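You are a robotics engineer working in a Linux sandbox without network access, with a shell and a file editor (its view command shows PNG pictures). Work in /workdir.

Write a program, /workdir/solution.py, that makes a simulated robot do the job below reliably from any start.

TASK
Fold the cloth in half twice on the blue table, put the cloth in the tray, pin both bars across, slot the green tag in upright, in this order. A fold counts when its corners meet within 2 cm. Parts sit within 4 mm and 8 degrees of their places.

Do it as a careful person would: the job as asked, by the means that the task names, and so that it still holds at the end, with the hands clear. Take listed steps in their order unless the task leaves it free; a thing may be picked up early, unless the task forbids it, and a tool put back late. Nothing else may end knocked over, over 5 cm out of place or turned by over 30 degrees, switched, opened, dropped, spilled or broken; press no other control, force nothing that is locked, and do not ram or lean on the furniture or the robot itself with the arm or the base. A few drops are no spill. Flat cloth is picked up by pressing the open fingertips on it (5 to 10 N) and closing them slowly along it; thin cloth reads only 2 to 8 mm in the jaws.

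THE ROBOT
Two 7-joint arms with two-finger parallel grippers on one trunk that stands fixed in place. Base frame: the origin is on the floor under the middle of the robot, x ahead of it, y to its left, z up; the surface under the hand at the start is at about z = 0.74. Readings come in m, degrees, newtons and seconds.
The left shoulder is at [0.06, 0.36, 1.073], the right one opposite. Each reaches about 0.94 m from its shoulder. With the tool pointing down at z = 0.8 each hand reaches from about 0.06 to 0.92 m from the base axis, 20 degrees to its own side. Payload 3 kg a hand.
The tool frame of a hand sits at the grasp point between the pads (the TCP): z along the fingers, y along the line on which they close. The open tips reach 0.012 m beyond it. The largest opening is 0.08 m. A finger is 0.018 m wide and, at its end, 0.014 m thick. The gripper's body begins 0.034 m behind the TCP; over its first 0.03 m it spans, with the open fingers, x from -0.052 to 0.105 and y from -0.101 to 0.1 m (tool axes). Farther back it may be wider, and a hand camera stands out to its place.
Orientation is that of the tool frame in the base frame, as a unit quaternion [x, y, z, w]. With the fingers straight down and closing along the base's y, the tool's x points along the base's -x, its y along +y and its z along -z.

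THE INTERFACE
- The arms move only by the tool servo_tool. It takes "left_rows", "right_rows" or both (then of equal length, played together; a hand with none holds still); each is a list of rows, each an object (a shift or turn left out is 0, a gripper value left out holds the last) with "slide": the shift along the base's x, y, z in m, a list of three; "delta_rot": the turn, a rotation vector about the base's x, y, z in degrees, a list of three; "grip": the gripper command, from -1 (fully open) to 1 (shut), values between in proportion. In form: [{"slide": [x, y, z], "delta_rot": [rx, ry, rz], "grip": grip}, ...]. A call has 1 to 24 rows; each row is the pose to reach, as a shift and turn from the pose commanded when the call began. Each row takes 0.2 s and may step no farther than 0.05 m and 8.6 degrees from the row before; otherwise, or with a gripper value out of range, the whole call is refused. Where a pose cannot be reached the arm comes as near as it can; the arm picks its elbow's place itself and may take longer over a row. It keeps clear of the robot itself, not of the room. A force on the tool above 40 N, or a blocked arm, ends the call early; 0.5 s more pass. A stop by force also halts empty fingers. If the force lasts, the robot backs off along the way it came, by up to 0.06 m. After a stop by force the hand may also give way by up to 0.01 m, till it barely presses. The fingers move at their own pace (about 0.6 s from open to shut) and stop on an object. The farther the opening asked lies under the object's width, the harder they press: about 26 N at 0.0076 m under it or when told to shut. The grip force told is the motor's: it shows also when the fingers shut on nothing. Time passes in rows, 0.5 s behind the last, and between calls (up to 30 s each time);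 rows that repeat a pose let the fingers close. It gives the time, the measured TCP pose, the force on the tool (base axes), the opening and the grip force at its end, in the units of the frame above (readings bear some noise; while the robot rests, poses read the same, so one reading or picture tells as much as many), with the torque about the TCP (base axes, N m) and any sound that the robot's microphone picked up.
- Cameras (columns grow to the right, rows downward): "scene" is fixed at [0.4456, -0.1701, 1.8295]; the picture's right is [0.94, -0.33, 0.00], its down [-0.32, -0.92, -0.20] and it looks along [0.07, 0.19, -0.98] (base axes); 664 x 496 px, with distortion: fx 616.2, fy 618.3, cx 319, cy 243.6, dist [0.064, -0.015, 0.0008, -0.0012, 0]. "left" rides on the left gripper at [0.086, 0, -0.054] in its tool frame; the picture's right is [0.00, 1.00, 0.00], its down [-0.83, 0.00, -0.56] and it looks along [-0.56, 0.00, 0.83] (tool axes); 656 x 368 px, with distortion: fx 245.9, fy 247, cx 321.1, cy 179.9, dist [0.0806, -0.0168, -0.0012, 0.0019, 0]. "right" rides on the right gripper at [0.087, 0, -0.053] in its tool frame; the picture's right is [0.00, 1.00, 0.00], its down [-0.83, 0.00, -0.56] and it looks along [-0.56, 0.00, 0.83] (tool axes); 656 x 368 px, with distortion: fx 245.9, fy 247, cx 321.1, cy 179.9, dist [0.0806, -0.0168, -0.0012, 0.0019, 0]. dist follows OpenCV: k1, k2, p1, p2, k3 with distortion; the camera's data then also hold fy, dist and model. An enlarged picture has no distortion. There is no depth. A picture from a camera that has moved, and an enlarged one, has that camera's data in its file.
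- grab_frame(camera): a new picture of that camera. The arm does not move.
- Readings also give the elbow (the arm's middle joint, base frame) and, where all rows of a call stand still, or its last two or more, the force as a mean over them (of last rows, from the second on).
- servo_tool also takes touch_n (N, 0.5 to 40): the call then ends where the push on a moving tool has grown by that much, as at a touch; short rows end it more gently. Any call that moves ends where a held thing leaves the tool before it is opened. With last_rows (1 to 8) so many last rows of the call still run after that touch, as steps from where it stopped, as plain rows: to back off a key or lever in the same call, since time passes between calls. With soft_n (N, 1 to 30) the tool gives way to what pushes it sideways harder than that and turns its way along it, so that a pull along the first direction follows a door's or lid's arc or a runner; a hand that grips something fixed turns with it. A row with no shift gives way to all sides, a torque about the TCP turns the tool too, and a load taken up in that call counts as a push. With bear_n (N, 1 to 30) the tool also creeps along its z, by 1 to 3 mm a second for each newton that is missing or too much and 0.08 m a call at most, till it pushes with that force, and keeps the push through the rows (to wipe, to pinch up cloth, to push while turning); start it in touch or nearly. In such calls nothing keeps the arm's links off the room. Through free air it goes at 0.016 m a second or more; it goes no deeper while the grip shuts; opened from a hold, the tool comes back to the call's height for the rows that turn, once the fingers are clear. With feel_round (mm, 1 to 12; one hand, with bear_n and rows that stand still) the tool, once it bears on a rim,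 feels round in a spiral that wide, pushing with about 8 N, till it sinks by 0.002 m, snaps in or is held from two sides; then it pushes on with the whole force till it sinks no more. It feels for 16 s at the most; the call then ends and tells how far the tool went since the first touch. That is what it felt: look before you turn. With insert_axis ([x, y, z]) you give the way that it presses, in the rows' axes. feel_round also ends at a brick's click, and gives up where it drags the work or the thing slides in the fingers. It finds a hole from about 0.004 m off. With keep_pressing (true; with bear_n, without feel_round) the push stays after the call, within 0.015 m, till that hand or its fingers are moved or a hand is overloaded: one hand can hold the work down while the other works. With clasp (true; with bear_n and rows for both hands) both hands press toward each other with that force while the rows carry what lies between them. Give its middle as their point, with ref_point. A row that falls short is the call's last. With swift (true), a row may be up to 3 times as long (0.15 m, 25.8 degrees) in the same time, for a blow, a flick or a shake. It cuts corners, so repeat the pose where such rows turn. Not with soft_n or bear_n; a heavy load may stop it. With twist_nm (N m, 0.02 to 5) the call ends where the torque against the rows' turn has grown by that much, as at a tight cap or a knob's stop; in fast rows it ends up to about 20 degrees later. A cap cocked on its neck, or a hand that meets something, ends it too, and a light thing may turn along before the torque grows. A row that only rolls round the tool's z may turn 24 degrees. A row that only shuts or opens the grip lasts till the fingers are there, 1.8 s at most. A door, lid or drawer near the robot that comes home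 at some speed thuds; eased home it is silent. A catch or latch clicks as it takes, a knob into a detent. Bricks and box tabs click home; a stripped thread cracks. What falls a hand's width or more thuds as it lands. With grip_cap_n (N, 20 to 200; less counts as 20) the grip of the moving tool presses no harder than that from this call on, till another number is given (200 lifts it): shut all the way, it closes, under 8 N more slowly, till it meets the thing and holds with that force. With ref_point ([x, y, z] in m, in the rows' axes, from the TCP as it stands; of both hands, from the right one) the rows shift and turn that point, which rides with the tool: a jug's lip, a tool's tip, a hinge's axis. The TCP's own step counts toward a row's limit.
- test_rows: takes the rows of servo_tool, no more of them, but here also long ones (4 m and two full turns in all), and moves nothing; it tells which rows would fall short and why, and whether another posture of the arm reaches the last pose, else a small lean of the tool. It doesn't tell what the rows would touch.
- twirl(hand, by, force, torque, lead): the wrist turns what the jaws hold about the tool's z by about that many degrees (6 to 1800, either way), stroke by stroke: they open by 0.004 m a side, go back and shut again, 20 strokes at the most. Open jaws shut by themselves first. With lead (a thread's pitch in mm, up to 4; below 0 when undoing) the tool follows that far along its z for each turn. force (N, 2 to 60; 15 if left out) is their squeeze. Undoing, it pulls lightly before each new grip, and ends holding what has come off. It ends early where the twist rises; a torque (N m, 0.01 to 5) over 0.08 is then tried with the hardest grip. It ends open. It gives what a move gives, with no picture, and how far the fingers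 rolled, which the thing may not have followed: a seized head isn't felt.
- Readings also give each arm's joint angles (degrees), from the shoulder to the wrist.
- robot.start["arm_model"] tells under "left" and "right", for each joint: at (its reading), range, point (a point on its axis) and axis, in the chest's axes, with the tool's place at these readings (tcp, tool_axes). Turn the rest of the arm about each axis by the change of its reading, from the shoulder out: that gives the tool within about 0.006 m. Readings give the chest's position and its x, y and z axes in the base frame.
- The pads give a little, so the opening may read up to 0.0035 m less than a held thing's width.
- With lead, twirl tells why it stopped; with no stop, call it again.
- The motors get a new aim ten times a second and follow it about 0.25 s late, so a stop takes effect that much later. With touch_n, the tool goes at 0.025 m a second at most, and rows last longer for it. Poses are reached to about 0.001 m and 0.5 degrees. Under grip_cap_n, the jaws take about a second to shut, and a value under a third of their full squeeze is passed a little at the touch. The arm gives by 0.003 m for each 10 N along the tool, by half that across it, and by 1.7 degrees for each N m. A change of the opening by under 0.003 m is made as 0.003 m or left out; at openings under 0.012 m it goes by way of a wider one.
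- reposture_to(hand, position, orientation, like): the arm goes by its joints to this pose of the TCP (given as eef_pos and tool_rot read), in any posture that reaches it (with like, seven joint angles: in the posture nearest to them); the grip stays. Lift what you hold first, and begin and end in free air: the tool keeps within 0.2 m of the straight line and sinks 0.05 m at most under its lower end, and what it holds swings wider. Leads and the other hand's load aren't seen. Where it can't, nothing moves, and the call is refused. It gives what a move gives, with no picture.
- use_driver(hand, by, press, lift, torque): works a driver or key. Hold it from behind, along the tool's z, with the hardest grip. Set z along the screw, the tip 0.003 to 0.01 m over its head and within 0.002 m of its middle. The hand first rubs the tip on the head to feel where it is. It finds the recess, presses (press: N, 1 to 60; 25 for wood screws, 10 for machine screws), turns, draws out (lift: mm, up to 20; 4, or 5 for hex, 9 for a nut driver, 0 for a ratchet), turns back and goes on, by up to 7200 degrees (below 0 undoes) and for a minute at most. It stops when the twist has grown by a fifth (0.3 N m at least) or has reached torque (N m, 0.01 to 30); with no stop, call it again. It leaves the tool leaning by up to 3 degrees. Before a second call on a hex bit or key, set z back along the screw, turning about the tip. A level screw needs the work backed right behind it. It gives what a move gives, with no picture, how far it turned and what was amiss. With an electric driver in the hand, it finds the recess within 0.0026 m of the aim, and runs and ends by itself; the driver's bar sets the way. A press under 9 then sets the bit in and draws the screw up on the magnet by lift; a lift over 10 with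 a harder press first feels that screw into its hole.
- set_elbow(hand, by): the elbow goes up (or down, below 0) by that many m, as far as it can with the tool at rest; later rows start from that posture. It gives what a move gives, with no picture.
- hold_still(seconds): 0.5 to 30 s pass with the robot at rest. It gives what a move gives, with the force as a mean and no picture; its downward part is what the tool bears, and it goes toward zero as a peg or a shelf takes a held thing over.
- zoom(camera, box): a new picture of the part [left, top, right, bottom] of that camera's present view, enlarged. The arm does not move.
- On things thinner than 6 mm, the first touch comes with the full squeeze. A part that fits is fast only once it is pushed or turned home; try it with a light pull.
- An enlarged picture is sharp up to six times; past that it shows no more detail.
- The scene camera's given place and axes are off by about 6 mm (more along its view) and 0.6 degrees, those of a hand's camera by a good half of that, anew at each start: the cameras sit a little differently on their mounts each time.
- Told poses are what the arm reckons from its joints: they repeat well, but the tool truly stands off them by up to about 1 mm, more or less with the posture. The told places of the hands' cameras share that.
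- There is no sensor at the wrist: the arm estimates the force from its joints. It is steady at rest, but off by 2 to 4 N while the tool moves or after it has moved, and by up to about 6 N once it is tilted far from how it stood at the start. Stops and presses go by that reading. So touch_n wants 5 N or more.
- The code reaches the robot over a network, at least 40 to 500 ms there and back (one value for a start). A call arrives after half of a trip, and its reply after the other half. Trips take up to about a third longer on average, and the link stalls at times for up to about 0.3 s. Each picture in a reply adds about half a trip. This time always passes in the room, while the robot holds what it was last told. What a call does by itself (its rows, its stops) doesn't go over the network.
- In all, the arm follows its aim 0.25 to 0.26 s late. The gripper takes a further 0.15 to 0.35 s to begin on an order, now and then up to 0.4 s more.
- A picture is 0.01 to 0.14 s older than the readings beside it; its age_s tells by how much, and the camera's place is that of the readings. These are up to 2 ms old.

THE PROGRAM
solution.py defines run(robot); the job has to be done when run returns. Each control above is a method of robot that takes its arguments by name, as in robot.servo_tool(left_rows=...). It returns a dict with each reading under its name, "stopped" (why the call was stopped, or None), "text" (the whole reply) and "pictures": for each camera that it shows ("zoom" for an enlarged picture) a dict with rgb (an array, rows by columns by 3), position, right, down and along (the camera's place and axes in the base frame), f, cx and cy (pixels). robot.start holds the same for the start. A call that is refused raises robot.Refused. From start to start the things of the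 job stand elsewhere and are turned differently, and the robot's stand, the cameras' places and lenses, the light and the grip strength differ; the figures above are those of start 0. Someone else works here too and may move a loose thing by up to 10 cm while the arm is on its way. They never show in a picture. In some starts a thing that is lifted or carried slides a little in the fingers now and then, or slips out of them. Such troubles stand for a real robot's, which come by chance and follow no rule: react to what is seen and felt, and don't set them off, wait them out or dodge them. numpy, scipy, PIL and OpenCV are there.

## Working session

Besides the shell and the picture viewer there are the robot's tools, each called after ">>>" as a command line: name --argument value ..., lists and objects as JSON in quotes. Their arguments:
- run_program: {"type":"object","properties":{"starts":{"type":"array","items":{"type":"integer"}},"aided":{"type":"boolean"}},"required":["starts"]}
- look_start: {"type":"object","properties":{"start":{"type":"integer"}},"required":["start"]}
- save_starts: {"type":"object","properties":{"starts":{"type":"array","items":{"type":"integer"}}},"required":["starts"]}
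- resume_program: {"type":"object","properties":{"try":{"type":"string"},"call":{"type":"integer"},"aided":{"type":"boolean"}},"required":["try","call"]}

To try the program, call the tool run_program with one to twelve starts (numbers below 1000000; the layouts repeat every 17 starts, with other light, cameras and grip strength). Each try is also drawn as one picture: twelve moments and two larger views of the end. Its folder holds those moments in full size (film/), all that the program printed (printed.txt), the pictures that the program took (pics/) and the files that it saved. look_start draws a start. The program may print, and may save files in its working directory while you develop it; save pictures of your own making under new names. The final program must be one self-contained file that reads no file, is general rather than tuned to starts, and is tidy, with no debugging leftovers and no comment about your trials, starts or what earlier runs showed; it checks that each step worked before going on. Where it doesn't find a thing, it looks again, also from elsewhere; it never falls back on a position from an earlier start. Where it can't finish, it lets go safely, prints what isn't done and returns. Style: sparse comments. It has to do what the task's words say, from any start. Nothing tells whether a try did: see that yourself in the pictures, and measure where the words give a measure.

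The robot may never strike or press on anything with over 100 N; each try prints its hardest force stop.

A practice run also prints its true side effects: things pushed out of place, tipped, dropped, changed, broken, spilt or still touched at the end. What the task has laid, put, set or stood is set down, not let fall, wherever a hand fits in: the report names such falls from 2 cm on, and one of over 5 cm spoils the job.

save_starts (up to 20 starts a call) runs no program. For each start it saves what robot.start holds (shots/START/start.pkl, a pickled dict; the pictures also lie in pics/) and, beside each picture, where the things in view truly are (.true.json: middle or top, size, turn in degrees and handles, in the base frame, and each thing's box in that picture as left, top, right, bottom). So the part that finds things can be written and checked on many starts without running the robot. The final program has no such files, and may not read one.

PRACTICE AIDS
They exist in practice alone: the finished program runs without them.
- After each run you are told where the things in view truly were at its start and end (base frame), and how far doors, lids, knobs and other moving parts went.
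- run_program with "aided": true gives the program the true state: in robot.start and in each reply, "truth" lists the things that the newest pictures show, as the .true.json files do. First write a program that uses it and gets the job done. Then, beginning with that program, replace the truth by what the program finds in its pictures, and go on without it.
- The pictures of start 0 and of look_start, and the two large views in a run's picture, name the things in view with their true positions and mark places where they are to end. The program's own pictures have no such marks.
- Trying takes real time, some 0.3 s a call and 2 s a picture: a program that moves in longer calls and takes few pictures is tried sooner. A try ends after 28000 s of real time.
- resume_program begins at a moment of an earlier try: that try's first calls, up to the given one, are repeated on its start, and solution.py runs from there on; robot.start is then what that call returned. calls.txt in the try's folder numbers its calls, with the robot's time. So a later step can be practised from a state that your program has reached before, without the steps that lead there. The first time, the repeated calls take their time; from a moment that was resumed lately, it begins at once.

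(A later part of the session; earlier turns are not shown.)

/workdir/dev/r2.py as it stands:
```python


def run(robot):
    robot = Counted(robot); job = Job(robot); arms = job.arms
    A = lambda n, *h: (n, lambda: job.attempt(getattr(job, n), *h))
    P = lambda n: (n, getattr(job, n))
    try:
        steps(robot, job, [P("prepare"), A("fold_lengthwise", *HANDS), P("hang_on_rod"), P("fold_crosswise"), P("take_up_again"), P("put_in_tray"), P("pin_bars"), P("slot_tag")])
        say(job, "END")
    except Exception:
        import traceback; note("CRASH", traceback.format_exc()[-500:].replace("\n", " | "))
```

```bash
cd /workdir; ls; wc -l src/*.py dev/r2.py; cat mk.sh; cat src/a_base.py src/d_arms.py
```

```text
__pycache__
ck
crop.py
dev
ed.py
geo.py
last.sh
lg.sh
mk.sh
mont.py
pics
res.sh
runs
shots
solution.py
src
src_bak1
src_bak2
src_bak3
start0
t_c.py
t_cal.py
t_ik.py
t_ik2.py
t_lib.py
t_s.py
t_st.py
t_tab.py
t_tip.py
t_tip2.py
t_tip3.py
t_tray.py
t_v.py
view
  140 src/a_base.py
  142 src/b_see.py
  192 src/c_find.py
  142 src/d_arms.py
   77 src/dbg.py
  536 src/e_job.py
   11 dev/r2.py
 1240 total
#!/bin/bash
# dev build: mk.sh extra files
cd /workdir; cat src/a_base.py src/dbg.py src/b_see.py src/c_find.py src/d_arms.py src/e_job.py "$@" > solution.py; python -m py_compile solution.py
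"""Fold a cloth twice, lay it in the tray, pin both bars across it and slot the green tag in.

The second fold is made over one of the bars, which then carries the cloth to the tray.
"""
import re
from contextlib import suppress
from itertools import permutations

import cv2
import numpy as np
from scipy.ndimage import map_coordinates, median_filter
from scipy.optimize import least_squares
from scipy.spatial.transform import Rotation

X, Y, Z = np.eye(3)
HANDS = ("left", "right")
SIDE = {"left": 1, "right": -1}
SHOULDER = {"left": np.array([0.06, 0.36, 1.073]), "right": np.array([0.06, -0.36, 1.073])}
CAMERA = np.array([0.086, 0, -0.054])
FINGER_ROW = 228
STRETCH = 0.70

TABLE = 0.74
CLOTH = (0.26, 0.36)
BAR = (0.25, 0.022)
BAR_HEIGHT = 0.016
HOLE = 0.113
BAR_GRIP = TABLE + 0.0145
BAR_PITCH = -6
ROD_GRIP = 0.085
ROD_LEAD = 0.017
SPAN = 0.16
EDGE = 0.195
LEGS = 0.33
HANG = 0.965
TRAY = (0.257, 0.207)
RIM = TABLE + 0.035
PINS = (-0.05, 0.05)
POCKET = -0.135
TAG = (0.05, 0.07)
TAG_TOP = TABLE + 0.075
TAG_GRIP = TAG_TOP - 0.012


class GiveUp(Exception):
    """The job cannot be finished."""


class Mishap(Exception):
    """A move did not go as planned; the step may be tried again."""


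def vec(*values):
    return np.array(values, float)


def unit(v):
    return v / np.linalg.norm(v)


def level(p, z):
    return vec(p[0], p[1], z)


def heading(yaw):
    return vec(np.cos(np.radians(yaw)), np.sin(np.radians(yaw)), 0)


def bearing(v):
    return float(np.degrees(np.arctan2(v[1], v[0])))


def wrap(angle, period=360):
    return (angle + period / 2) % period - period / 2


def spin(axis, angle):
    return Rotation.from_rotvec(axis * angle, degrees=True)


def facing(yaw, pitch=0.0):
    """Fingers down and closing across `yaw`; the camera rides behind, and rises with `pitch`."""
    return spin(Z, yaw) * spin(Y, pitch + 180)


def yaw_of(turn):
    return bearing(turn.apply(Y)) - 90


def wrist_yaw(hand, turn):
    """The yaw of a turn, counted within the range that this wrist can sweep."""
    centre = -90 if hand == "left" else 70
    return centre + wrap(yaw_of(turn) - centre)


def opposed(hand, course, pitch):
    """The turn with which the hands face each other, the right one looking along `course`."""
    return facing(course - 180 * (hand == "left"), pitch)


def walk(offsets, step):
    """Evenly spaced points along a chain of offsets from the origin."""
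    chain = np.array([np.zeros(3), *offsets])
    way = np.r_[0, np.cumsum(np.linalg.norm(np.diff(chain, axis=0), axis=1))]
    marks = np.linspace(0, way[-1], int(np.ceil(way[-1] / step)) + 1)[1:]
    return np.transpose([np.interp(marks, way, part) for part in chain.T])


def opening(width):
    return float(np.clip(1 - width / 0.04, -1, 1))


def outside(a, b, size):
    """Signed distance from the outline of a centred rectangle."""
    return np.maximum(np.abs(a) - size[0] / 2, np.abs(b) - size[1] / 2)


def gap_to(points, thing, size):
    """Signed distance from the outline of a thing, given as (middle, heading)."""
    offset = points - thing[0]
    return outside(offset @ heading(thing[1]), offset @ heading(thing[1] + 90), size)


def stretch(hand, position, turn):
    """How far the wrist is from the shoulder in this pose."""
    along = turn.apply(Z)
    offset = position - 0.207 * along - SHOULDER[hand]
    return float(np.hypot(offset @ along, np.linalg.norm(np.cross(offset, along)) - 0.088))


def leaning(hand, position, turn, pivot, axis=None, most=40):
    """The pose, swung about the pivot no further than it takes to bring it within reach."""
    outward = np.cross(level(pivot - SHOULDER[hand], 0), Z)
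    axis = unit(outward) if axis is None else axis * np.sign(axis @ outward)
    for angle in range(most + 1):
        swing = spin(axis, angle)
        pose = pivot + swing.apply(position - pivot), swing * turn
        if stretch(hand, *pose) <= STRETCH:
            break
    return pose


class Arms:
    """Moves and cameras, in poses of the base frame."""

    def __init__(self, robot):
        self.robot, self.reading = robot, robot.start
        self.aim = {hand: self.pose(hand) for hand in HANDS}
        self.mount = {hand: np.zeros(6) for hand in HANDS}

    def pose(self, hand):
        return vec(*self.reading[hand + "_eef_pos"]), Rotation.from_quat(self.reading[hand + "_tool_rot"])

    def width(self, hand):
        return self.reading[hand + "_grip_width"]

    def play(self, paths, **options):
        """Runs rows of (position, turn, width or None); True if a touch ended them."""
        first, alarms = 0, 0
        while first < len(next(iter(paths.values()))):
            rows = {hand: path[first:first + 24] for hand, path in paths.items()}
            orders = {hand + "_rows": [self.row(hand, *row) for row in rows[hand]] for hand in rows}
            self.reading = self.robot.servo_tool(**orders, **options)
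            stop = self.reading["stopped"] or ("out of reach" if "out of reach" in self.reading["text"] else "")
            for hand in rows:
                self.aim[hand] = self.pose(hand) if stop or "bear_n" in options else rows[hand][-1][:2]
            moved(self, rows, stop)  # dbg
            # Cloth that shifts in the jaws is reported as lost, though they still read its thickness.
            alarm = re.search(r"row (\d+) \((\w+) hand\): the held thing left", stop)
            if alarm and self.width(alarm[2]) > 0.001 and alarms < 4:
                first, alarms = first + int(alarm[1]) - 1, alarms + 1
            elif "as much as was asked" in stop:
                return True
            elif stop:
                raise Mishap(stop)
            else:
                first += 24
        return False

    def row(self, hand, position, turn, width):
        start, start_turn = self.aim[hand]
        row = {"slide": (position - start).tolist(),
               "delta_rot": (turn * start_turn.inv()).as_rotvec(degrees=True).tolist()}
        return row if width is None else dict(row, grip=opening(width))

    def move(self, goals, step=0.04, width=None, rest=0, **options):
        """Takes hands straight to their (position, turn), never twisting a wrist the short way past its stop."""
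        legs, count = {}, 1
        for hand, (position, turn) in goals.items():
            start, start_turn = self.aim[hand]
            yaws = wrist_yaw(hand, start_turn), wrist_yaw(hand, turn)
            tilt = spin(Z, -yaws[0]) * start_turn
            change = (spin(Z, -yaws[1]) * turn * tilt.inv()).as_rotvec(degrees=True)
            legs[hand] = (start, position - start, yaws[0], yaws[1] - yaws[0], tilt, change)
            count = max(count, np.linalg.norm(position - start) / step,
                        (abs(yaws[1] - yaws[0]) + np.linalg.norm(change)) / 8)
        shares = list(np.linspace(0, 1, int(np.ceil(count)) + 1)[1:]) + [1] * rest
        return self.play({hand: [(start + t * way, spin(Z, yaw + t * twist) * spin(change, t) * tilt, width)
                                 for t in shares]
                          for hand, (start, way, yaw, twist, tilt, change) in legs.items()}, **options)

    def go(self, hand, position, turn=None, **options):
        return self.move({hand: (position, self.aim[hand][1] if turn is None else turn)}, **options)

    def shift(self, hands, way, **options):
        return self.move({hand: (self.aim[hand][0] + way, self.aim[hand][1]) for hand in hands}, **options)

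    def trace(self, hands, offsets, step=0.012):
        """Shifts hands at an even pace through a chain of offsets from where they are."""
        self.play({hand: [(self.aim[hand][0] + point, self.aim[hand][1], None) for point in walk(offsets, step)]
                   for hand in hands})

    def between(self):
        return (self.aim["left"][0] + self.aim["right"][0]) / 2

    def swing(self, hands, start, goal, angle, step=0.02, pace=4):
        """Gently carries a point of what the hands hold from start to goal, turning it about the upright."""
        angle = wrap(angle)
        count = int(np.pi / 2 * max(np.linalg.norm(goal - start) / step, abs(angle) / pace, 2))
        paths = {hand: [] for hand in hands}
        for t in [*(0.5 - 0.5 * np.cos(np.linspace(0, np.pi, count + 2)[1:])), 1, 1]:
            for hand in hands:
                position, turn = self.aim[hand]
                point = start + t * (goal - start) + spin(Z, t * angle).apply(position - start)
                paths[hand].append((*leaning(hand, point, spin(Z, t * angle) * turn, point), None))
        self.play(paths)

    def grip(self, hands, widths, **options):
        self.play({hand: [(*self.aim[hand], width) for width in widths] for hand in hands}, **options)

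    def rise(self, hand, height):
        position, turn = self.aim[hand]
        if position[2] < height - 0.005:
            self.go(hand, level(position, height), step=0.025)

    def let_go(self, *hands):
        for hand in hands:
            with suppress(Mishap):
                self.grip([hand], [min(self.width(hand) + 0.012, 0.08) if self.width(hand) > 0.015 else 0.034])
            with suppress(Mishap):
                self.rise(hand, 0.88)

    def home(self, *hands):
        for hand in hands:
            self.rise(hand, 0.92)
        self.move({hand: (vec(0.42, SHOULDER[hand][1] * 1.4, 1.05), facing(0)) for hand in hands}, width=0.08)
        for hand in hands:
            self.settle(hand)

    def view(self, camera, fingers=True):
        reply = self.robot.grab_frame(camera=camera)
        picture = reply["pictures"][camera]
        saw(self, camera, reply)  # dbg
        if camera == "scene":
            return View(picture)
        return View(picture, self.mount[camera], self.width(camera) if fingers else np.inf)

    def zoom(self, hand, row):
        """An enlarged view round the middle of this row of the hand's picture."""
        reply = self.robot.zoom(camera=hand, box=[200, row - 70, 440, row + 70])
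        saw(self, hand, reply, "z")  # dbg
        return View(reply["pictures"]["zoom"], self.mount[hand])

    def settle(self, hand, pace=360):
        """Brings the elbow back over the line from shoulder to tool, where the joints have most room."""
        position, turn = self.aim[hand]
        joints, out = vec(*self.reading[hand + "_joint angles"]), bearing(position - SHOULDER[hand])
        change = vec(-SIDE[hand] * out, 0, 0, joints[3], 0, 45, SIDE[hand] * (wrist_yaw(hand, turn) - out)) - joints
        drift = np.abs(change[[0, 2, 4]]).max()
        for share in np.linspace(0, 1, int(np.ceil((drift - 15) / pace)) + 1)[1:] if drift > 15 else ():
            with suppress(self.robot.Refused):
                self.reading = self.robot.reposture_to(hand=hand, position=position.tolist(), orientation=turn.as_quat().tolist(),
                                                       like=(joints + share * change).tolist())
                moved(self, [hand], "settle")  # dbg

    def look(self, hand, target, yaw, pitch, distance, close=False, **options):
        """A view of the target by the hand's camera, which faces along `yaw`."""
        turn, slant = facing(yaw, pitch), np.radians(25 - pitch)
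        eye = target + distance * (Z * np.cos(slant) - heading(yaw) * np.sin(slant))
        self.rise(hand, 0.88)
        self.go(hand, *leaning(hand, eye - turn.apply(CAMERA), turn, target), rest=1, **options)
        return self.zoom(hand, 140) if close else self.view(hand)
```

```bash
cd /workdir; cat src/e_job.py
```

```text
class Job:
    def __init__(self, robot):
        self.arms = Arms(robot)
        self.corner = self.cloth = self.tray = self.tag = self.rod = self.legs = self.back_tip = None
        self.bars = []
        self.offset = ROD_GRIP
        self.to_do = ["fold the cloth twice", "put it in the tray", "pin both bars", "slot the green tag"]

    def spot(self, x, y, z):
        """A place measured from the table's near right corner."""
        return level(self.corner + vec(x, y, 0), z)

    def attempt(self, step, *hands, tries=4):
        """Repeats a step till it works; after a mishap the hands let go and draw back."""
        for _ in range(tries):
            try:
                return step()
            except Mishap as mishap:
                trouble = mishap
                note("MISHAP", step.__name__, mishap)  # dbg
                self.arms.let_go(*hands)
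        raise GiveUp(trouble)

    # Finding things

    def overviews(self, middle):
        """Wide views of the table: the scene camera's first, then the hands'."""
        arms = self.arms
        arms.home(*HANDS)
        yield arms.view("scene")
        for hand, yaw, offset in (("right", 0, -0.1), ("left", 0, 0.15), ("right", 50, 0), ("left", -50, 0)):
            view = arms.look(hand, level(middle + offset * Y, TABLE), yaw, 10, 0.48)
            arms.home(hand)
            yield view

    def survey(self):
        middle = vec(0.6, 0, TABLE)
        for view in self.overviews(middle):
            self.corner = find_table(view) if self.corner is None else self.corner
            self.cloth = self.cloth or find_cloth(view, middle - 0.1 * Y, 0.25)
            self.tray = self.tray or find_tray(view, middle + 0.2 * Y, 0.25)
            check(self, "survey")  # dbg
            if self.corner is not None and self.cloth and self.tray:
                return
        raise GiveUp("the table, the cloth and the tray were not all found")

    def calibrate(self, hand):
        """Corrects the hand's camera by three views of the open cloth; gives the last, widest one."""
        arms, side = self.arms, SIDE[hand]
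        for _ in range(3):
            middle = self.cloth[0]
            end = middle + side * 0.1 * Y
            views = [arms.look(hand, end, -160 * side, 0, 0.27), arms.look(hand, end, -90 * side, 10, 0.19),
                     arms.look(hand, middle - 0.02 * X, 0, 8, 0.42)]
            self.cloth = find_cloth(views[-1], middle, 0.12) or self.cloth
            mount = find_mount(views, *self.cloth)
            note("mount", hand, mount is not None and (np.degrees(mount[:3]), mount[3:] * 1000))  # dbg
            if mount is not None:
                arms.mount[hand] = mount
                return views[-1]
        raise GiveUp(f"the {hand} camera could not be checked on the cloth")

    def prepare(self):
        self.survey()
        self.calibrate("left")
        self.arms.home("left")
        view = self.calibrate("right")
        corner = find_table(view)
        if corner is not None and np.linalg.norm(corner - self.corner) < 0.04:
            self.corner = corner
        self.bars = find_bars(view, self.spot(0.38, 0.2, TABLE), 0.2)
        green = find_green(view, self.spot(0.35, 0.35, TABLE), 0.25)
        self.tag = (self.spot(0.3, 0.35, TAG_TOP) if green is None else green.mean(0)), 90
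        check(self, "survey")  # dbg

    def locate_tray(self, hand):
        for yaw, distance in ((90, 0.33), (90, 0.42), (30, 0.45)):
            for _ in range(2):
                guess = self.tray[0]
                found = find_tray(self.arms.look(hand, guess, -SIDE[hand] * yaw, 5, distance), guess, 0.13)
                if not found:
                    break
                self.tray = found
                check(self, "tray")  # dbg
                if np.linalg.norm(found[0] - guess) < 0.03:
                    return
        raise GiveUp("the tray is not to be seen")

    def locate_bar(self, guess, yaw=0):
        """The middle and heading of the loose bar nearest to the guess; any other one is noted."""
        views = [(guess, yaw, 0.28), (guess, yaw, 0.42), (guess, 60, 0.36),
                 (self.spot(0.25, 0.2, TABLE), 0, 0.45), (self.spot(0.25, 0.5, TABLE), 50, 0.45)]
        for target, yaw, distance in views:
            for _ in range(2):
                view = self.arms.look("right", target, yaw, 5, distance, width=0.08)
                loose = [bar for bar in find_bars(view, target, 0.2) if gap_to(bar[0], self.tray, TRAY) > 0]
                if not loose:
                    break
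                nearest, *others = sorted(loose, key=lambda bar: np.linalg.norm(bar[0] - guess))
                self.bars = others or [bar for bar in self.bars if np.linalg.norm(bar[0] - nearest[0]) > 0.03]
                bar = refine_bar(view, *nearest)
                if bar and np.linalg.norm(bar[0] - target) < 0.05 and distance < 0.3:
                    check(self, "bar", *bar)  # dbg
                    return bar
                target, distance = nearest[0], 0.28
        raise GiveUp("a bar is not to be seen")

    def locate_rod(self):
        """Finds the bar that lies under the cloth by its bare end."""
        middle, course = self.rod
        for yaw, distance in ((course, 0.28), (course, 0.36), (course + 40, 0.3)):
            found = find_rod(self.arms.look("right", middle, yaw, 5, distance, width=0.08), middle, course)
            if found:
                self.rod = found
                check(self, "bar", *found)  # dbg
                return
        raise GiveUp("the bar under the cloth is not to be seen")

    def cloth_ends(self, width):
        """Brings each hand over its end of the flat cloth; gives the middles of those ends."""
        arms = self.arms
        for _ in range(4):
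            middle, yaw = self.cloth
            along = heading(yaw + 90)
            for hand in HANDS:
                arms.rise(hand, 0.85)
            arms.move({hand: (level(middle + SIDE[hand] * 0.15 * along, 0.86), opposed(hand, yaw + 90, 5))
                       for hand in HANDS}, width=0.08, rest=1)
            views = {hand: arms.view(hand) for hand in HANDS}
            ends = {hand: find_cloth_end(views[hand], middle + SIDE[hand] * CLOTH[1] / 2 * along,
                                         SIDE[hand] * along, width) for hand in HANDS}
            check(self, "ends", ends)  # dbg
            if all(end is not None for end in ends.values()):
                self.cloth = (ends["left"] + ends["right"]) / 2, bearing(ends["left"] - ends["right"]) - 90
                return ends
            arms.home("left")
            self.cloth = find_cloth(arms.look("right", middle, 0, 8, 0.42), middle, 0.15, width) or self.cloth
        raise GiveUp("the cloth does not lie as it should")

    # Handling the bars

    def choose_grip(self, middle, course):
        """How far short of a bar's middle the fingers have room, and the hand's turn there."""
        along, upright, options = heading(course), facing(course, BAR_PITCH), []
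        for offset in (ROD_GRIP, 0.1, 0.06, 0.03, 0, -0.03, -0.06, -0.09):
            point = level(middle - offset * along, BAR_GRIP)
            tips = [point + side * 0.023 * heading(course + 90) for side in (-1, 1)]
            room = min([0.009, gap_to(self.tag[0], (point, course), (0.19, 0.24))]
                       + [gap_to(tip, bar, BAR) for tip in tips for bar in self.bars])
            turn = leaning("right", point, upright, point, along, 25)[1]
            options.append((-room, round((turn * upright.inv()).magnitude(), 2), offset, turn))
        return min(options, key=lambda option: option[:2])[1:]

    def close_on_bar(self, point, turn, width):
        arms = self.arms
        arms.rise("right", point[2] + 0.07)
        arms.go("right", point + 0.07 * Z, turn, width=width)
        arms.go("right", point + 0.025 * Z, step=0.015)
        if arms.go("right", point, step=0.005, touch_n=9) and arms.aim["right"][0][2] > point[2] + 0.004:
            raise Mishap("the fingers met something above the bar")
        arms.grip(["right"], [0], grip_cap_n=200)
        if abs(arms.width("right") - BAR[1]) > 0.004:
            raise Mishap("the bar was missed")

    def bar_slide(self):
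        """How far the held bar lies ahead of its place in the right hand, judged by its near hole."""
        position, turn = self.arms.pose("right")
        frame = turn * facing(0, BAR_PITCH).inv()
        expected = position + frame.apply(vec(self.offset - HOLE, 0, TABLE + BAR_HEIGHT - BAR_GRIP))
        hole = find_hole(self.arms.view("right", fingers=False), expected, frame.apply(X), frame.apply(Y))
        note("in hand", None if hole is None else frame.inv().apply(hole - expected) * 1000)  # dbg
        check(self, "held", "right")  # dbg
        return np.inf if hole is None else (hole - expected) @ frame.apply(X)

    def set_bar_down(self, middle, course):
        """Carries the held bar low over the table, and lays it with its middle at the given place."""
        arms = self.arms
        position, turn = arms.aim["right"]
        point = level(middle - self.offset * heading(course), BAR_GRIP)
        self.bars.insert(0, (level(middle, TABLE + BAR_HEIGHT), course))
        turn = spin(Z, course - yaw_of(turn)) * turn
        arms.go("right", level(self.spot(0.16, 0.2, 0), position[2] + 0.06), turn, step=0.03)
        arms.go("right", level(point, position[2]), step=0.03)
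        arms.go("right", point + 0.03 * Z, step=0.02)
        arms.go("right", point, step=0.005, touch_n=9)
        arms.grip(["right"], [0.04])
        arms.rise("right", 0.86)

    def take_bar(self):
        """Lifts a loose bar squarely by its right end; one that lies awkwardly is first moved into the open."""
        arms, clearing = self.arms, self.spot(0.1, 0.21, TABLE)
        for _ in range(3):
            guess = min((bar[0] for bar in self.bars), key=lambda middle: middle[0], default=self.spot(0.38, 0.2, TABLE))
            middle, course = self.locate_bar(guess)
            course = 70 + wrap(course - 70, 180)
            lean, self.offset, turn = self.choose_grip(middle, course)
            note("grip", lean, self.offset)  # dbg
            square = lean == 0 and self.offset >= ROD_GRIP
            try:
                self.close_on_bar(level(middle - self.offset * heading(course), BAR_GRIP + 0.02 * lean), turn, 0.033)
                if square:
                    slide = self.bar_slide()
                    if abs(slide) > 0.008:
                        raise Mishap("the bar was moved")
                    self.offset += slide
                arms.shift(["right"], 0.04 * Z, step=0.01)
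            except Mishap:
                self.bars.insert(0, (middle, course))
                raise
            if square:
                return
            self.set_bar_down(clearing, 90)
        raise Mishap("the bar cannot be gripped squarely")

    # The first fold

    def check_cloth_held(self):
        if not all(0.001 < self.arms.width(hand) < 0.012 for hand in HANDS):
            raise Mishap("the cloth is not in both hands")

    def pinch_midline(self):
        arms = self.arms
        ends, course = self.cloth_ends(CLOTH[0]), self.cloth[1] + 90
        arms.move({hand: (level(ends[hand] - SIDE[hand] * 0.03 * heading(course), TABLE + 0.022),
                          opposed(hand, course, 5)) for hand in HANDS}, step=0.025, width=0.04)
        for hand in HANDS:
            arms.shift([hand], -0.014 * Z, step=0.002, touch_n=5)
        arms.grip(HANDS, [0.04, 0.04, *np.linspace(0.04, 0, 9), 0, 0], bear_n=5, grip_cap_n=40)
        self.check_cloth_held()
        arms.shift(HANDS, 0.13 * Z, step=0.012)
        self.check_cloth_held()

    def pinch_fold(self, ends):
        """Takes the folded strip up again by its fold, sliding the fingers up to it from outside."""
        arms, yaw = self.arms, self.cloth[1]
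        across, along = heading(yaw), heading(yaw + 90)
        arms.move({hand: (level(ends[hand] - 0.056 * across - SIDE[hand] * 0.033 * along, TABLE + 0.068),
                          opposed(hand, yaw + 90, 5)) for hand in HANDS}, width=0.04)
        arms.trace(HANDS, [-0.05 * Z, 0.01 * across - 0.05 * Z], 0.01)
        arms.grip(HANDS, [0.03, 0.02, 0.01, 0], grip_cap_n=40)
        self.check_cloth_held()
        arms.trace(HANDS, [0.1 * t * across + 0.123 * (1 - (1 - t) ** 1.3) * Z for t in np.linspace(0.1, 1, 10)], 0.013)
        self.check_cloth_held()
        way = arms.aim["left"][0] - arms.aim["right"][0]
        slack = (CLOTH[1] - 0.066) * unit(way) - way
        if slack @ way > 0.002:
            arms.move({hand: (position + SIDE[hand] * 0.45 * slack, turn)
                       for hand, (position, turn) in arms.aim.items()}, step=0.01)

    def drape(self, middle, yaw):
        """Lays the cloth that hangs by its fold down as a strip, trailing the hems so that none curls."""
        arms, paths = self.arms, {}
        start = level(middle + 0.1 * heading(yaw), TABLE + 0.14)
        arms.swing(HANDS, arms.between(), start, yaw + 90 - bearing(arms.aim["left"][0] - arms.between()), pace=3)
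        chain = spin(Z, yaw).apply([(0, 0, -0.012), (-0.045, 0, -0.026), (-0.08, 0, -0.037), (-0.15, 0, -0.119)])
        for hand, (position, _) in arms.aim.items():
            paths[hand] = [(*leaning(hand, point, opposed(hand, yaw + 90, 5), point), None)
                           for point in position + walk(chain, 0.01)]
        self.cloth = middle, yaw
        arms.play(paths)
        arms.grip(HANDS, [0.04, 0.04])
        arms.shift(HANDS, 0.1 * Z, step=0.025)
        strip(self, "draped")  # dbg

    def fold_lengthwise(self):
        self.pinch_midline()
        self.drape(self.spot(0.23, 0.22, TABLE), 0)

    # The second fold

    def lay_out_rod(self):
        """Lays a bar across the table's near edge, to fold the strip over."""
        self.arms.home("left")
        self.take_bar()
        place = self.spot(0.045, 0.22, TABLE + BAR_HEIGHT)
        self.set_bar_down(place, 0)
        self.arms.shift(["right"], vec(0.15, 0, 0.06))
        self.arms.settle("right")
        middle, course = self.locate_bar(place)
        self.rod = middle, wrap(course, 180)
        if np.linalg.norm(middle - place) > 0.015 or abs(self.rod[1]) > 3:
            self.bars.insert(0, self.rod)
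            raise Mishap("the bar does not lie where it was put")

    def drape_over_rod(self):
        """Lays the strip across the rod, a little off its middle, till it lies so."""
        aim, bias = vec(EDGE - ROD_GRIP - CLOTH[0] / 4, -ROD_LEAD, 0), vec(0.005, 0, 0)
        for again in range(5):
            ends = self.cloth_ends(CLOTH[0] / 2)
            middle, course = self.rod
            miss = spin(Z, -course).apply(self.cloth[0] - middle) - aim
            note("REL strip miss", np.round(miss[:2] * 1000, 1), "yaw", round(self.cloth[1] - course, 1))  # dbg
            if abs(miss[0]) < 0.012 and abs(miss[1]) < 0.004 and abs(self.cloth[1] - course) < 4:
                return
            bias -= 0.5 * np.clip(miss, -0.01, 0.01) * (again > 0)
            self.pinch_fold(ends)
            self.drape(middle + spin(Z, course).apply(aim + bias), course)
            self.locate_rod()
        raise GiveUp("the strip does not come to lie right over the bar")

    def rod_axes(self):
        """The way the held rod points, and the way that the cloth is laid down across it."""
        course = yaw_of(self.arms.aim["right"][1])
        return heading(course), heading(course - 90)

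    def leg_tips(self, view, lengths):
        """Where the corners of the back and the front leg appear, if they hang that far down."""
        position, (along, ahead) = self.arms.aim["right"][0], self.rod_axes()
        return [find_leg_tip(view, position + EDGE * along + side * ahead - length * Z, along)
                for side, length in zip((-0.025, 0.019), lengths)]

    def measure_legs(self):
        """How far the back and the front leg hang below the hand, by a low view and one from above."""
        arms, usual = self.arms, LEGS / 2 + vec(-0.015, 0.015)
        position, (along, _) = arms.aim["right"][0], self.rod_axes()
        low = arms.look("left", position + EDGE * along - LEGS / 2 * Z, bearing(-along), -30, 0.24, True, width=0.06)
        say(self, "A")  # dbg
        arms.go("left", position + (SPAN + 0.11) * along + 0.03 * Z, facing(bearing(-along), BAR_PITCH))
        arms.go("left", position + SPAN * along + 0.03 * Z, rest=2)
        high = arms.zoom("left", 70)
        say(self, "B")  # dbg
        lengths = []
        for first, second in zip(self.leg_tips(low, usual), self.leg_tips(high, usual)):
            slopes = [(tip - view.eye) @ along / (view.eye - tip)[2] for tip, view in ((first, low), (second, high))]
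            lengths.append(position[2] - first[2] + (second - first) @ along / (slopes[0] - slopes[1]))
        note("REL legs", np.round(np.array(lengths) * 1000, 1))  # dbg
        return lengths

    def clamp(self):
        """Levels the rod and measures the cloth on it; then the left hand grips the rod through the cloth."""
        arms = self.arms
        along, ahead = self.rod_axes()
        self.legs = self.measure_legs()
        droop = (sum(self.legs) - LEGS) / 2
        if 0.005 < droop < 0.04:
            position, turn = arms.aim["right"]
            arms.shift(["left"], 0.11 * along + 0.01 * Z)
            arms.go("right", position, spin(ahead, np.degrees(droop / EDGE)) * turn)
            self.legs = self.measure_legs()
        if abs(sum(self.legs) - LEGS) > 0.03:
            raise Mishap("the cloth does not hang as it should")
        arms.shift(["left"], -0.032 * Z, step=0.016)
        arms.grip(["left"], [0.04, 0.032, 0.028, 0], grip_cap_n=40)
        if abs(arms.width("left") - BAR[1] - 0.003) > 0.005:
            raise Mishap("the left hand missed the rod")
        tip = self.leg_tips(arms.zoom("left", 70), self.legs)[0] - arms.between()
        self.back_tip = vec(tip @ along, tip @ ahead)
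        say(self, "C")  # dbg
        note("REL back", np.round((self.back_tip + (SPAN / 2, 0)) * 1000, 1))  # dbg

    def grip_rod(self):
        arms = self.arms
        middle, course = self.rod
        self.offset = ROD_GRIP
        point, turn = level(middle - ROD_GRIP * heading(course), BAR_GRIP + 0.001), facing(course, BAR_PITCH)
        arms.home("left")
        arms.go("right", level(middle + 0.07 * heading(course), 0.92), turn, width=0.04)
        arms.settle("right")
        self.close_on_bar(point, turn, 0.04)
        if abs(self.bar_slide()) > 0.008:
            raise Mishap("the rod was moved")

    def lift_strip(self):
        """Lifts the rod with the strip hanging over it."""
        arms = self.arms
        self.drape_over_rod()
        try:
            self.grip_rod()
            arms.go("right", level(arms.aim["right"][0], HANG), step=0.012)
        except Mishap:
            arms.let_go("right")
            self.locate_rod()
            raise

    def present_rod(self):
        """Brings the cloth on the rod over the bare table, where the left hand can take the rod's tip."""
        arms = self.arms
        arms.swing(["right"], arms.aim["right"][0], self.spot(0.08, 0.13, HANG), 90 - yaw_of(arms.aim["right"][1]), pace=5)
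        say(self, "turned")  # dbg
        self.attempt(self.clamp, "left")

    def hang_on_rod(self):
        arms = self.arms
        self.attempt(self.lay_out_rod, "right")
        self.attempt(self.lift_strip, *HANDS)
        arms.swing(["right"], np.zeros(3), 0.12 * X, 0)
        say(self, "lifted")  # dbg
        arms.settle("right", 12)
        say(self, "settled")  # dbg
        self.present_rod()

    def trail_front_leg(self, floor):
        """Drags the longer leg till its hem lies flat and abreast of the other; gives the way from tip to hem."""
        arms = self.arms
        along, ahead = self.rod_axes()
        touch = (floor + self.legs[1] - arms.between()[2]) * Z
        arms.trace(HANDS, [touch + 0.009 * Z, touch + 0.04 * ahead - 0.011 * Z, touch + 0.07 * ahead - 0.019 * Z])
        say(self, "drag")  # dbg
        strayed, chain = 0, [0.012 * ahead, -0.018 * ahead]
        for _ in range(3):
            arms.trace(HANDS, chain, 0.01)
            near = level(arms.aim["right"][0] + EDGE * along + 0.005 * ahead, floor + 0.001)
            hem = find_hem(arms.zoom("left", 70), near, along)
            miss = level(hem - arms.between(), 0) - self.back_tip @ (along, ahead)
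            say(self, "hover")  # dbg
            note("REL miss", np.round(miss @ ahead * 1000, 1), np.round(miss @ along * 1000, 1))  # dbg
            side = np.clip(strayed + miss @ along / 0.5, -0.03, 0.03) - strayed
            if abs(side) < 0.009:
                break
            strayed += side
            chain = [0.02 * ahead, side * along + 0.032 * ahead, side * along + 0.002 * ahead]
        return miss

    def lay(self, floor):
        """Lays the hanging cloth down, the shorter leg's corners on those of the longer one."""
        arms, ahead = self.arms, self.rod_axes()[1]
        over = (self.trail_front_leg(floor) @ ahead - 0.006) * ahead
        height = arms.between()[2]
        land = over + (floor + self.legs[0] - height) * Z
        arms.trace(HANDS, [over, land, land + 0.015 * (ahead - Z), level(land + (self.legs[0] - 0.075) * ahead, 0.812 - height)])
        say(self, "laid")  # dbg

    def fold_crosswise(self):
        arms = self.arms
        self.lay(TABLE)
        arms.trace(HANDS, [vec(0.012, 0, -0.03), vec(0.016, 0, -0.049)])
        say(self, "down")  # dbg
        arms.grip(["left"], [0.05])
        arms.go("left", arms.aim["left"][0] + vec(0, 0.03, 0.1))
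        arms.look("left", level(arms.aim["right"][0] + vec(-0.11, EDGE, 0), TABLE), -90, 0, 0.2, True)
        say(self, "TABLE")  # dbg

    def take_up_again(self):
        arms = self.arms
        position, turn = arms.aim["right"]
        self.locate_tray("left")
        arms.go("left", level(position + vec(-0.13, SPAN + 0.1, 0), 0.995), facing(-90, BAR_PITCH))
        arms.go("right", level(position + 0.04 * X, 0.765), spin(Y, 27) * turn, step=0.006)
        say(self, "pushed")  # dbg
        arms.trace(["right"], [vec(x, 0, z - 0.765) for x, z in ((0.01, 0.79), (-0.03, 0.85), (-0.09, 0.92), (-0.13, 0.96))])
        arms.go("right", level(arms.aim["right"][0] - 0.02 * X, 0.965), turn, step=0.015)
        self.attempt(self.clamp, "left")

    def put_in_tray(self):
        arms = self.arms
        middle, yaw = self.tray
        goal = level(middle + spin(Z, yaw).apply(vec(-0.095, 0.065 - EDGE, 0)), 0.985)
        arms.swing(HANDS, arms.aim["right"][0], goal, yaw + 90 - yaw_of(arms.aim["right"][1]))
        self.lay(TABLE + 0.004)
        note("REL rod in tray", np.round((arms.aim["right"][0] - middle) * 1000))  # dbg
        arms.shift(HANDS, 0.008 * self.rod_axes()[1] - 0.018 * Z, step=0.005, touch_n=8)
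        say(self, "down")  # dbg
        arms.grip(["left"], [0.05])
        arms.go("left", arms.aim["left"][0] + vec(0, 0.03, 0.1))
        arms.look("left", level(middle + vec(-0.01, 0.05, 0), TABLE), -90, 0, 0.2, True)
        say(self, "free")  # dbg
        arms.shift(["right"], -0.19 * self.rod_axes()[0], step=0.012)
        arms.look("left", level(middle, TABLE), -90, 5, 0.25)
        say(self, "TRAY")  # dbg
        arms.home("left")

    # Pinning and tagging

    def push_home(self, hand, seat, turn):
        """Lowers the held part into its seat, feeling round for it if it lands on a rim."""
        arms = self.arms
        for _ in range(2):
            position = arms.aim[hand][0]
            arms.go(hand, level(position, seat[2] - 0.004), turn, step=0.003, touch_n=7)
            note("seat", (arms.aim[hand][0] - seat) * 1000)  # dbg
            if arms.aim[hand][0][2] < seat[2] + 0.004:
                return True
            with suppress(Mishap):
                arms.grip([hand], [None, None], bear_n=8, feel_round=6)
        return False

    def pin_bar(self, pins):
        """Sets a loose bar on the pair of pins that stands this far from the tray's middle."""
        arms = self.arms
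        self.take_bar()
        self.locate_tray("left")
        arms.home("left")
        middle, course = self.tray[0] + pins * heading(self.tray[1]), self.tray[1] + 90
        above, turn = BAR_GRIP + RIM - TABLE + 0.045, facing(course, BAR_PITCH)
        arms.rise("right", above)
        arms.go("right", level(middle - self.offset * heading(course), above), turn, rest=1)
        slide = self.bar_slide()
        if abs(slide) < 0.008:
            seat = level(middle - (self.offset + slide) * heading(course), above - 0.045)
            arms.go("right", seat + 0.03 * Z, step=0.01)
            if self.push_home("right", seat, turn):
                arms.grip(["right"], [0.034, 0.034])
                if is_pinned(arms.look("right", level(middle, RIM), course - 90, -10, 0.27, width=0.08), middle, course):
                    return
                self.close_on_bar(seat, turn, 0.04)
            arms.rise("right", above)
        self.set_bar_down(self.spot(0.1, 0.21, TABLE), 90)
        raise Mishap("the bar did not go onto its pins")

    def pin_bars(self):
        with suppress(Mishap):
            self.set_bar_down(self.spot(0.1, 0.21, TABLE), 90)
        for pins in PINS:
            self.attempt(lambda: self.pin_bar(pins), "right", tries=5)

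    def slot_tag(self):
        arms = self.arms
        pocket = lambda: self.tray[0] + POCKET * heading(self.tray[1])
        hand = min(HANDS, key=lambda h: max(stretch(h, level(p, TAG_GRIP), facing(0)) for p in (self.tag[0], pocket())))
        side = -SIDE[hand]
        arms.home(*HANDS)
        self.locate_tray(hand)
        for yaw, distance in ((0, 0.2), (0, 0.32)):
            found = find_tag(arms.look(hand, self.tag[0], yaw, -5, distance), self.tag[0])
            if found:
                break
        self.tag = found
        check(self, "tag")  # dbg
        top, course = self.tag
        turn = facing(90 * side + wrap(course - 90, 180))
        arms.go(hand, top + 0.05 * Z, turn, width=0.03)
        arms.go(hand, level(top, TAG_GRIP), step=0.005, touch_n=8)
        arms.grip([hand], [0.012, 0], grip_cap_n=200)
        arms.view(hand)
        arms.shift([hand], 0.07 * Z, step=0.008)
        turn = facing(self.tray[1] + 90 * side)
        arms.go(hand, level(pocket(), TAG_GRIP + 0.07), turn)
        arms.go(hand, level(pocket(), TAG_GRIP + 0.04), step=0.01, rest=2)
        arms.view(hand)
        check(self, "held", hand)  # dbg
        self.push_home(hand, level(pocket(), TAG_GRIP - 0.001), turn)
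        arms.grip([hand], [0.024, 0.024])
        found = find_tag(arms.look(hand, level(pocket(), TAG_TOP), 0, -5, 0.2), pocket())
        note("REL slotted", found and ((found[0] - pocket()) * 1000, found[1]))  # dbg
```

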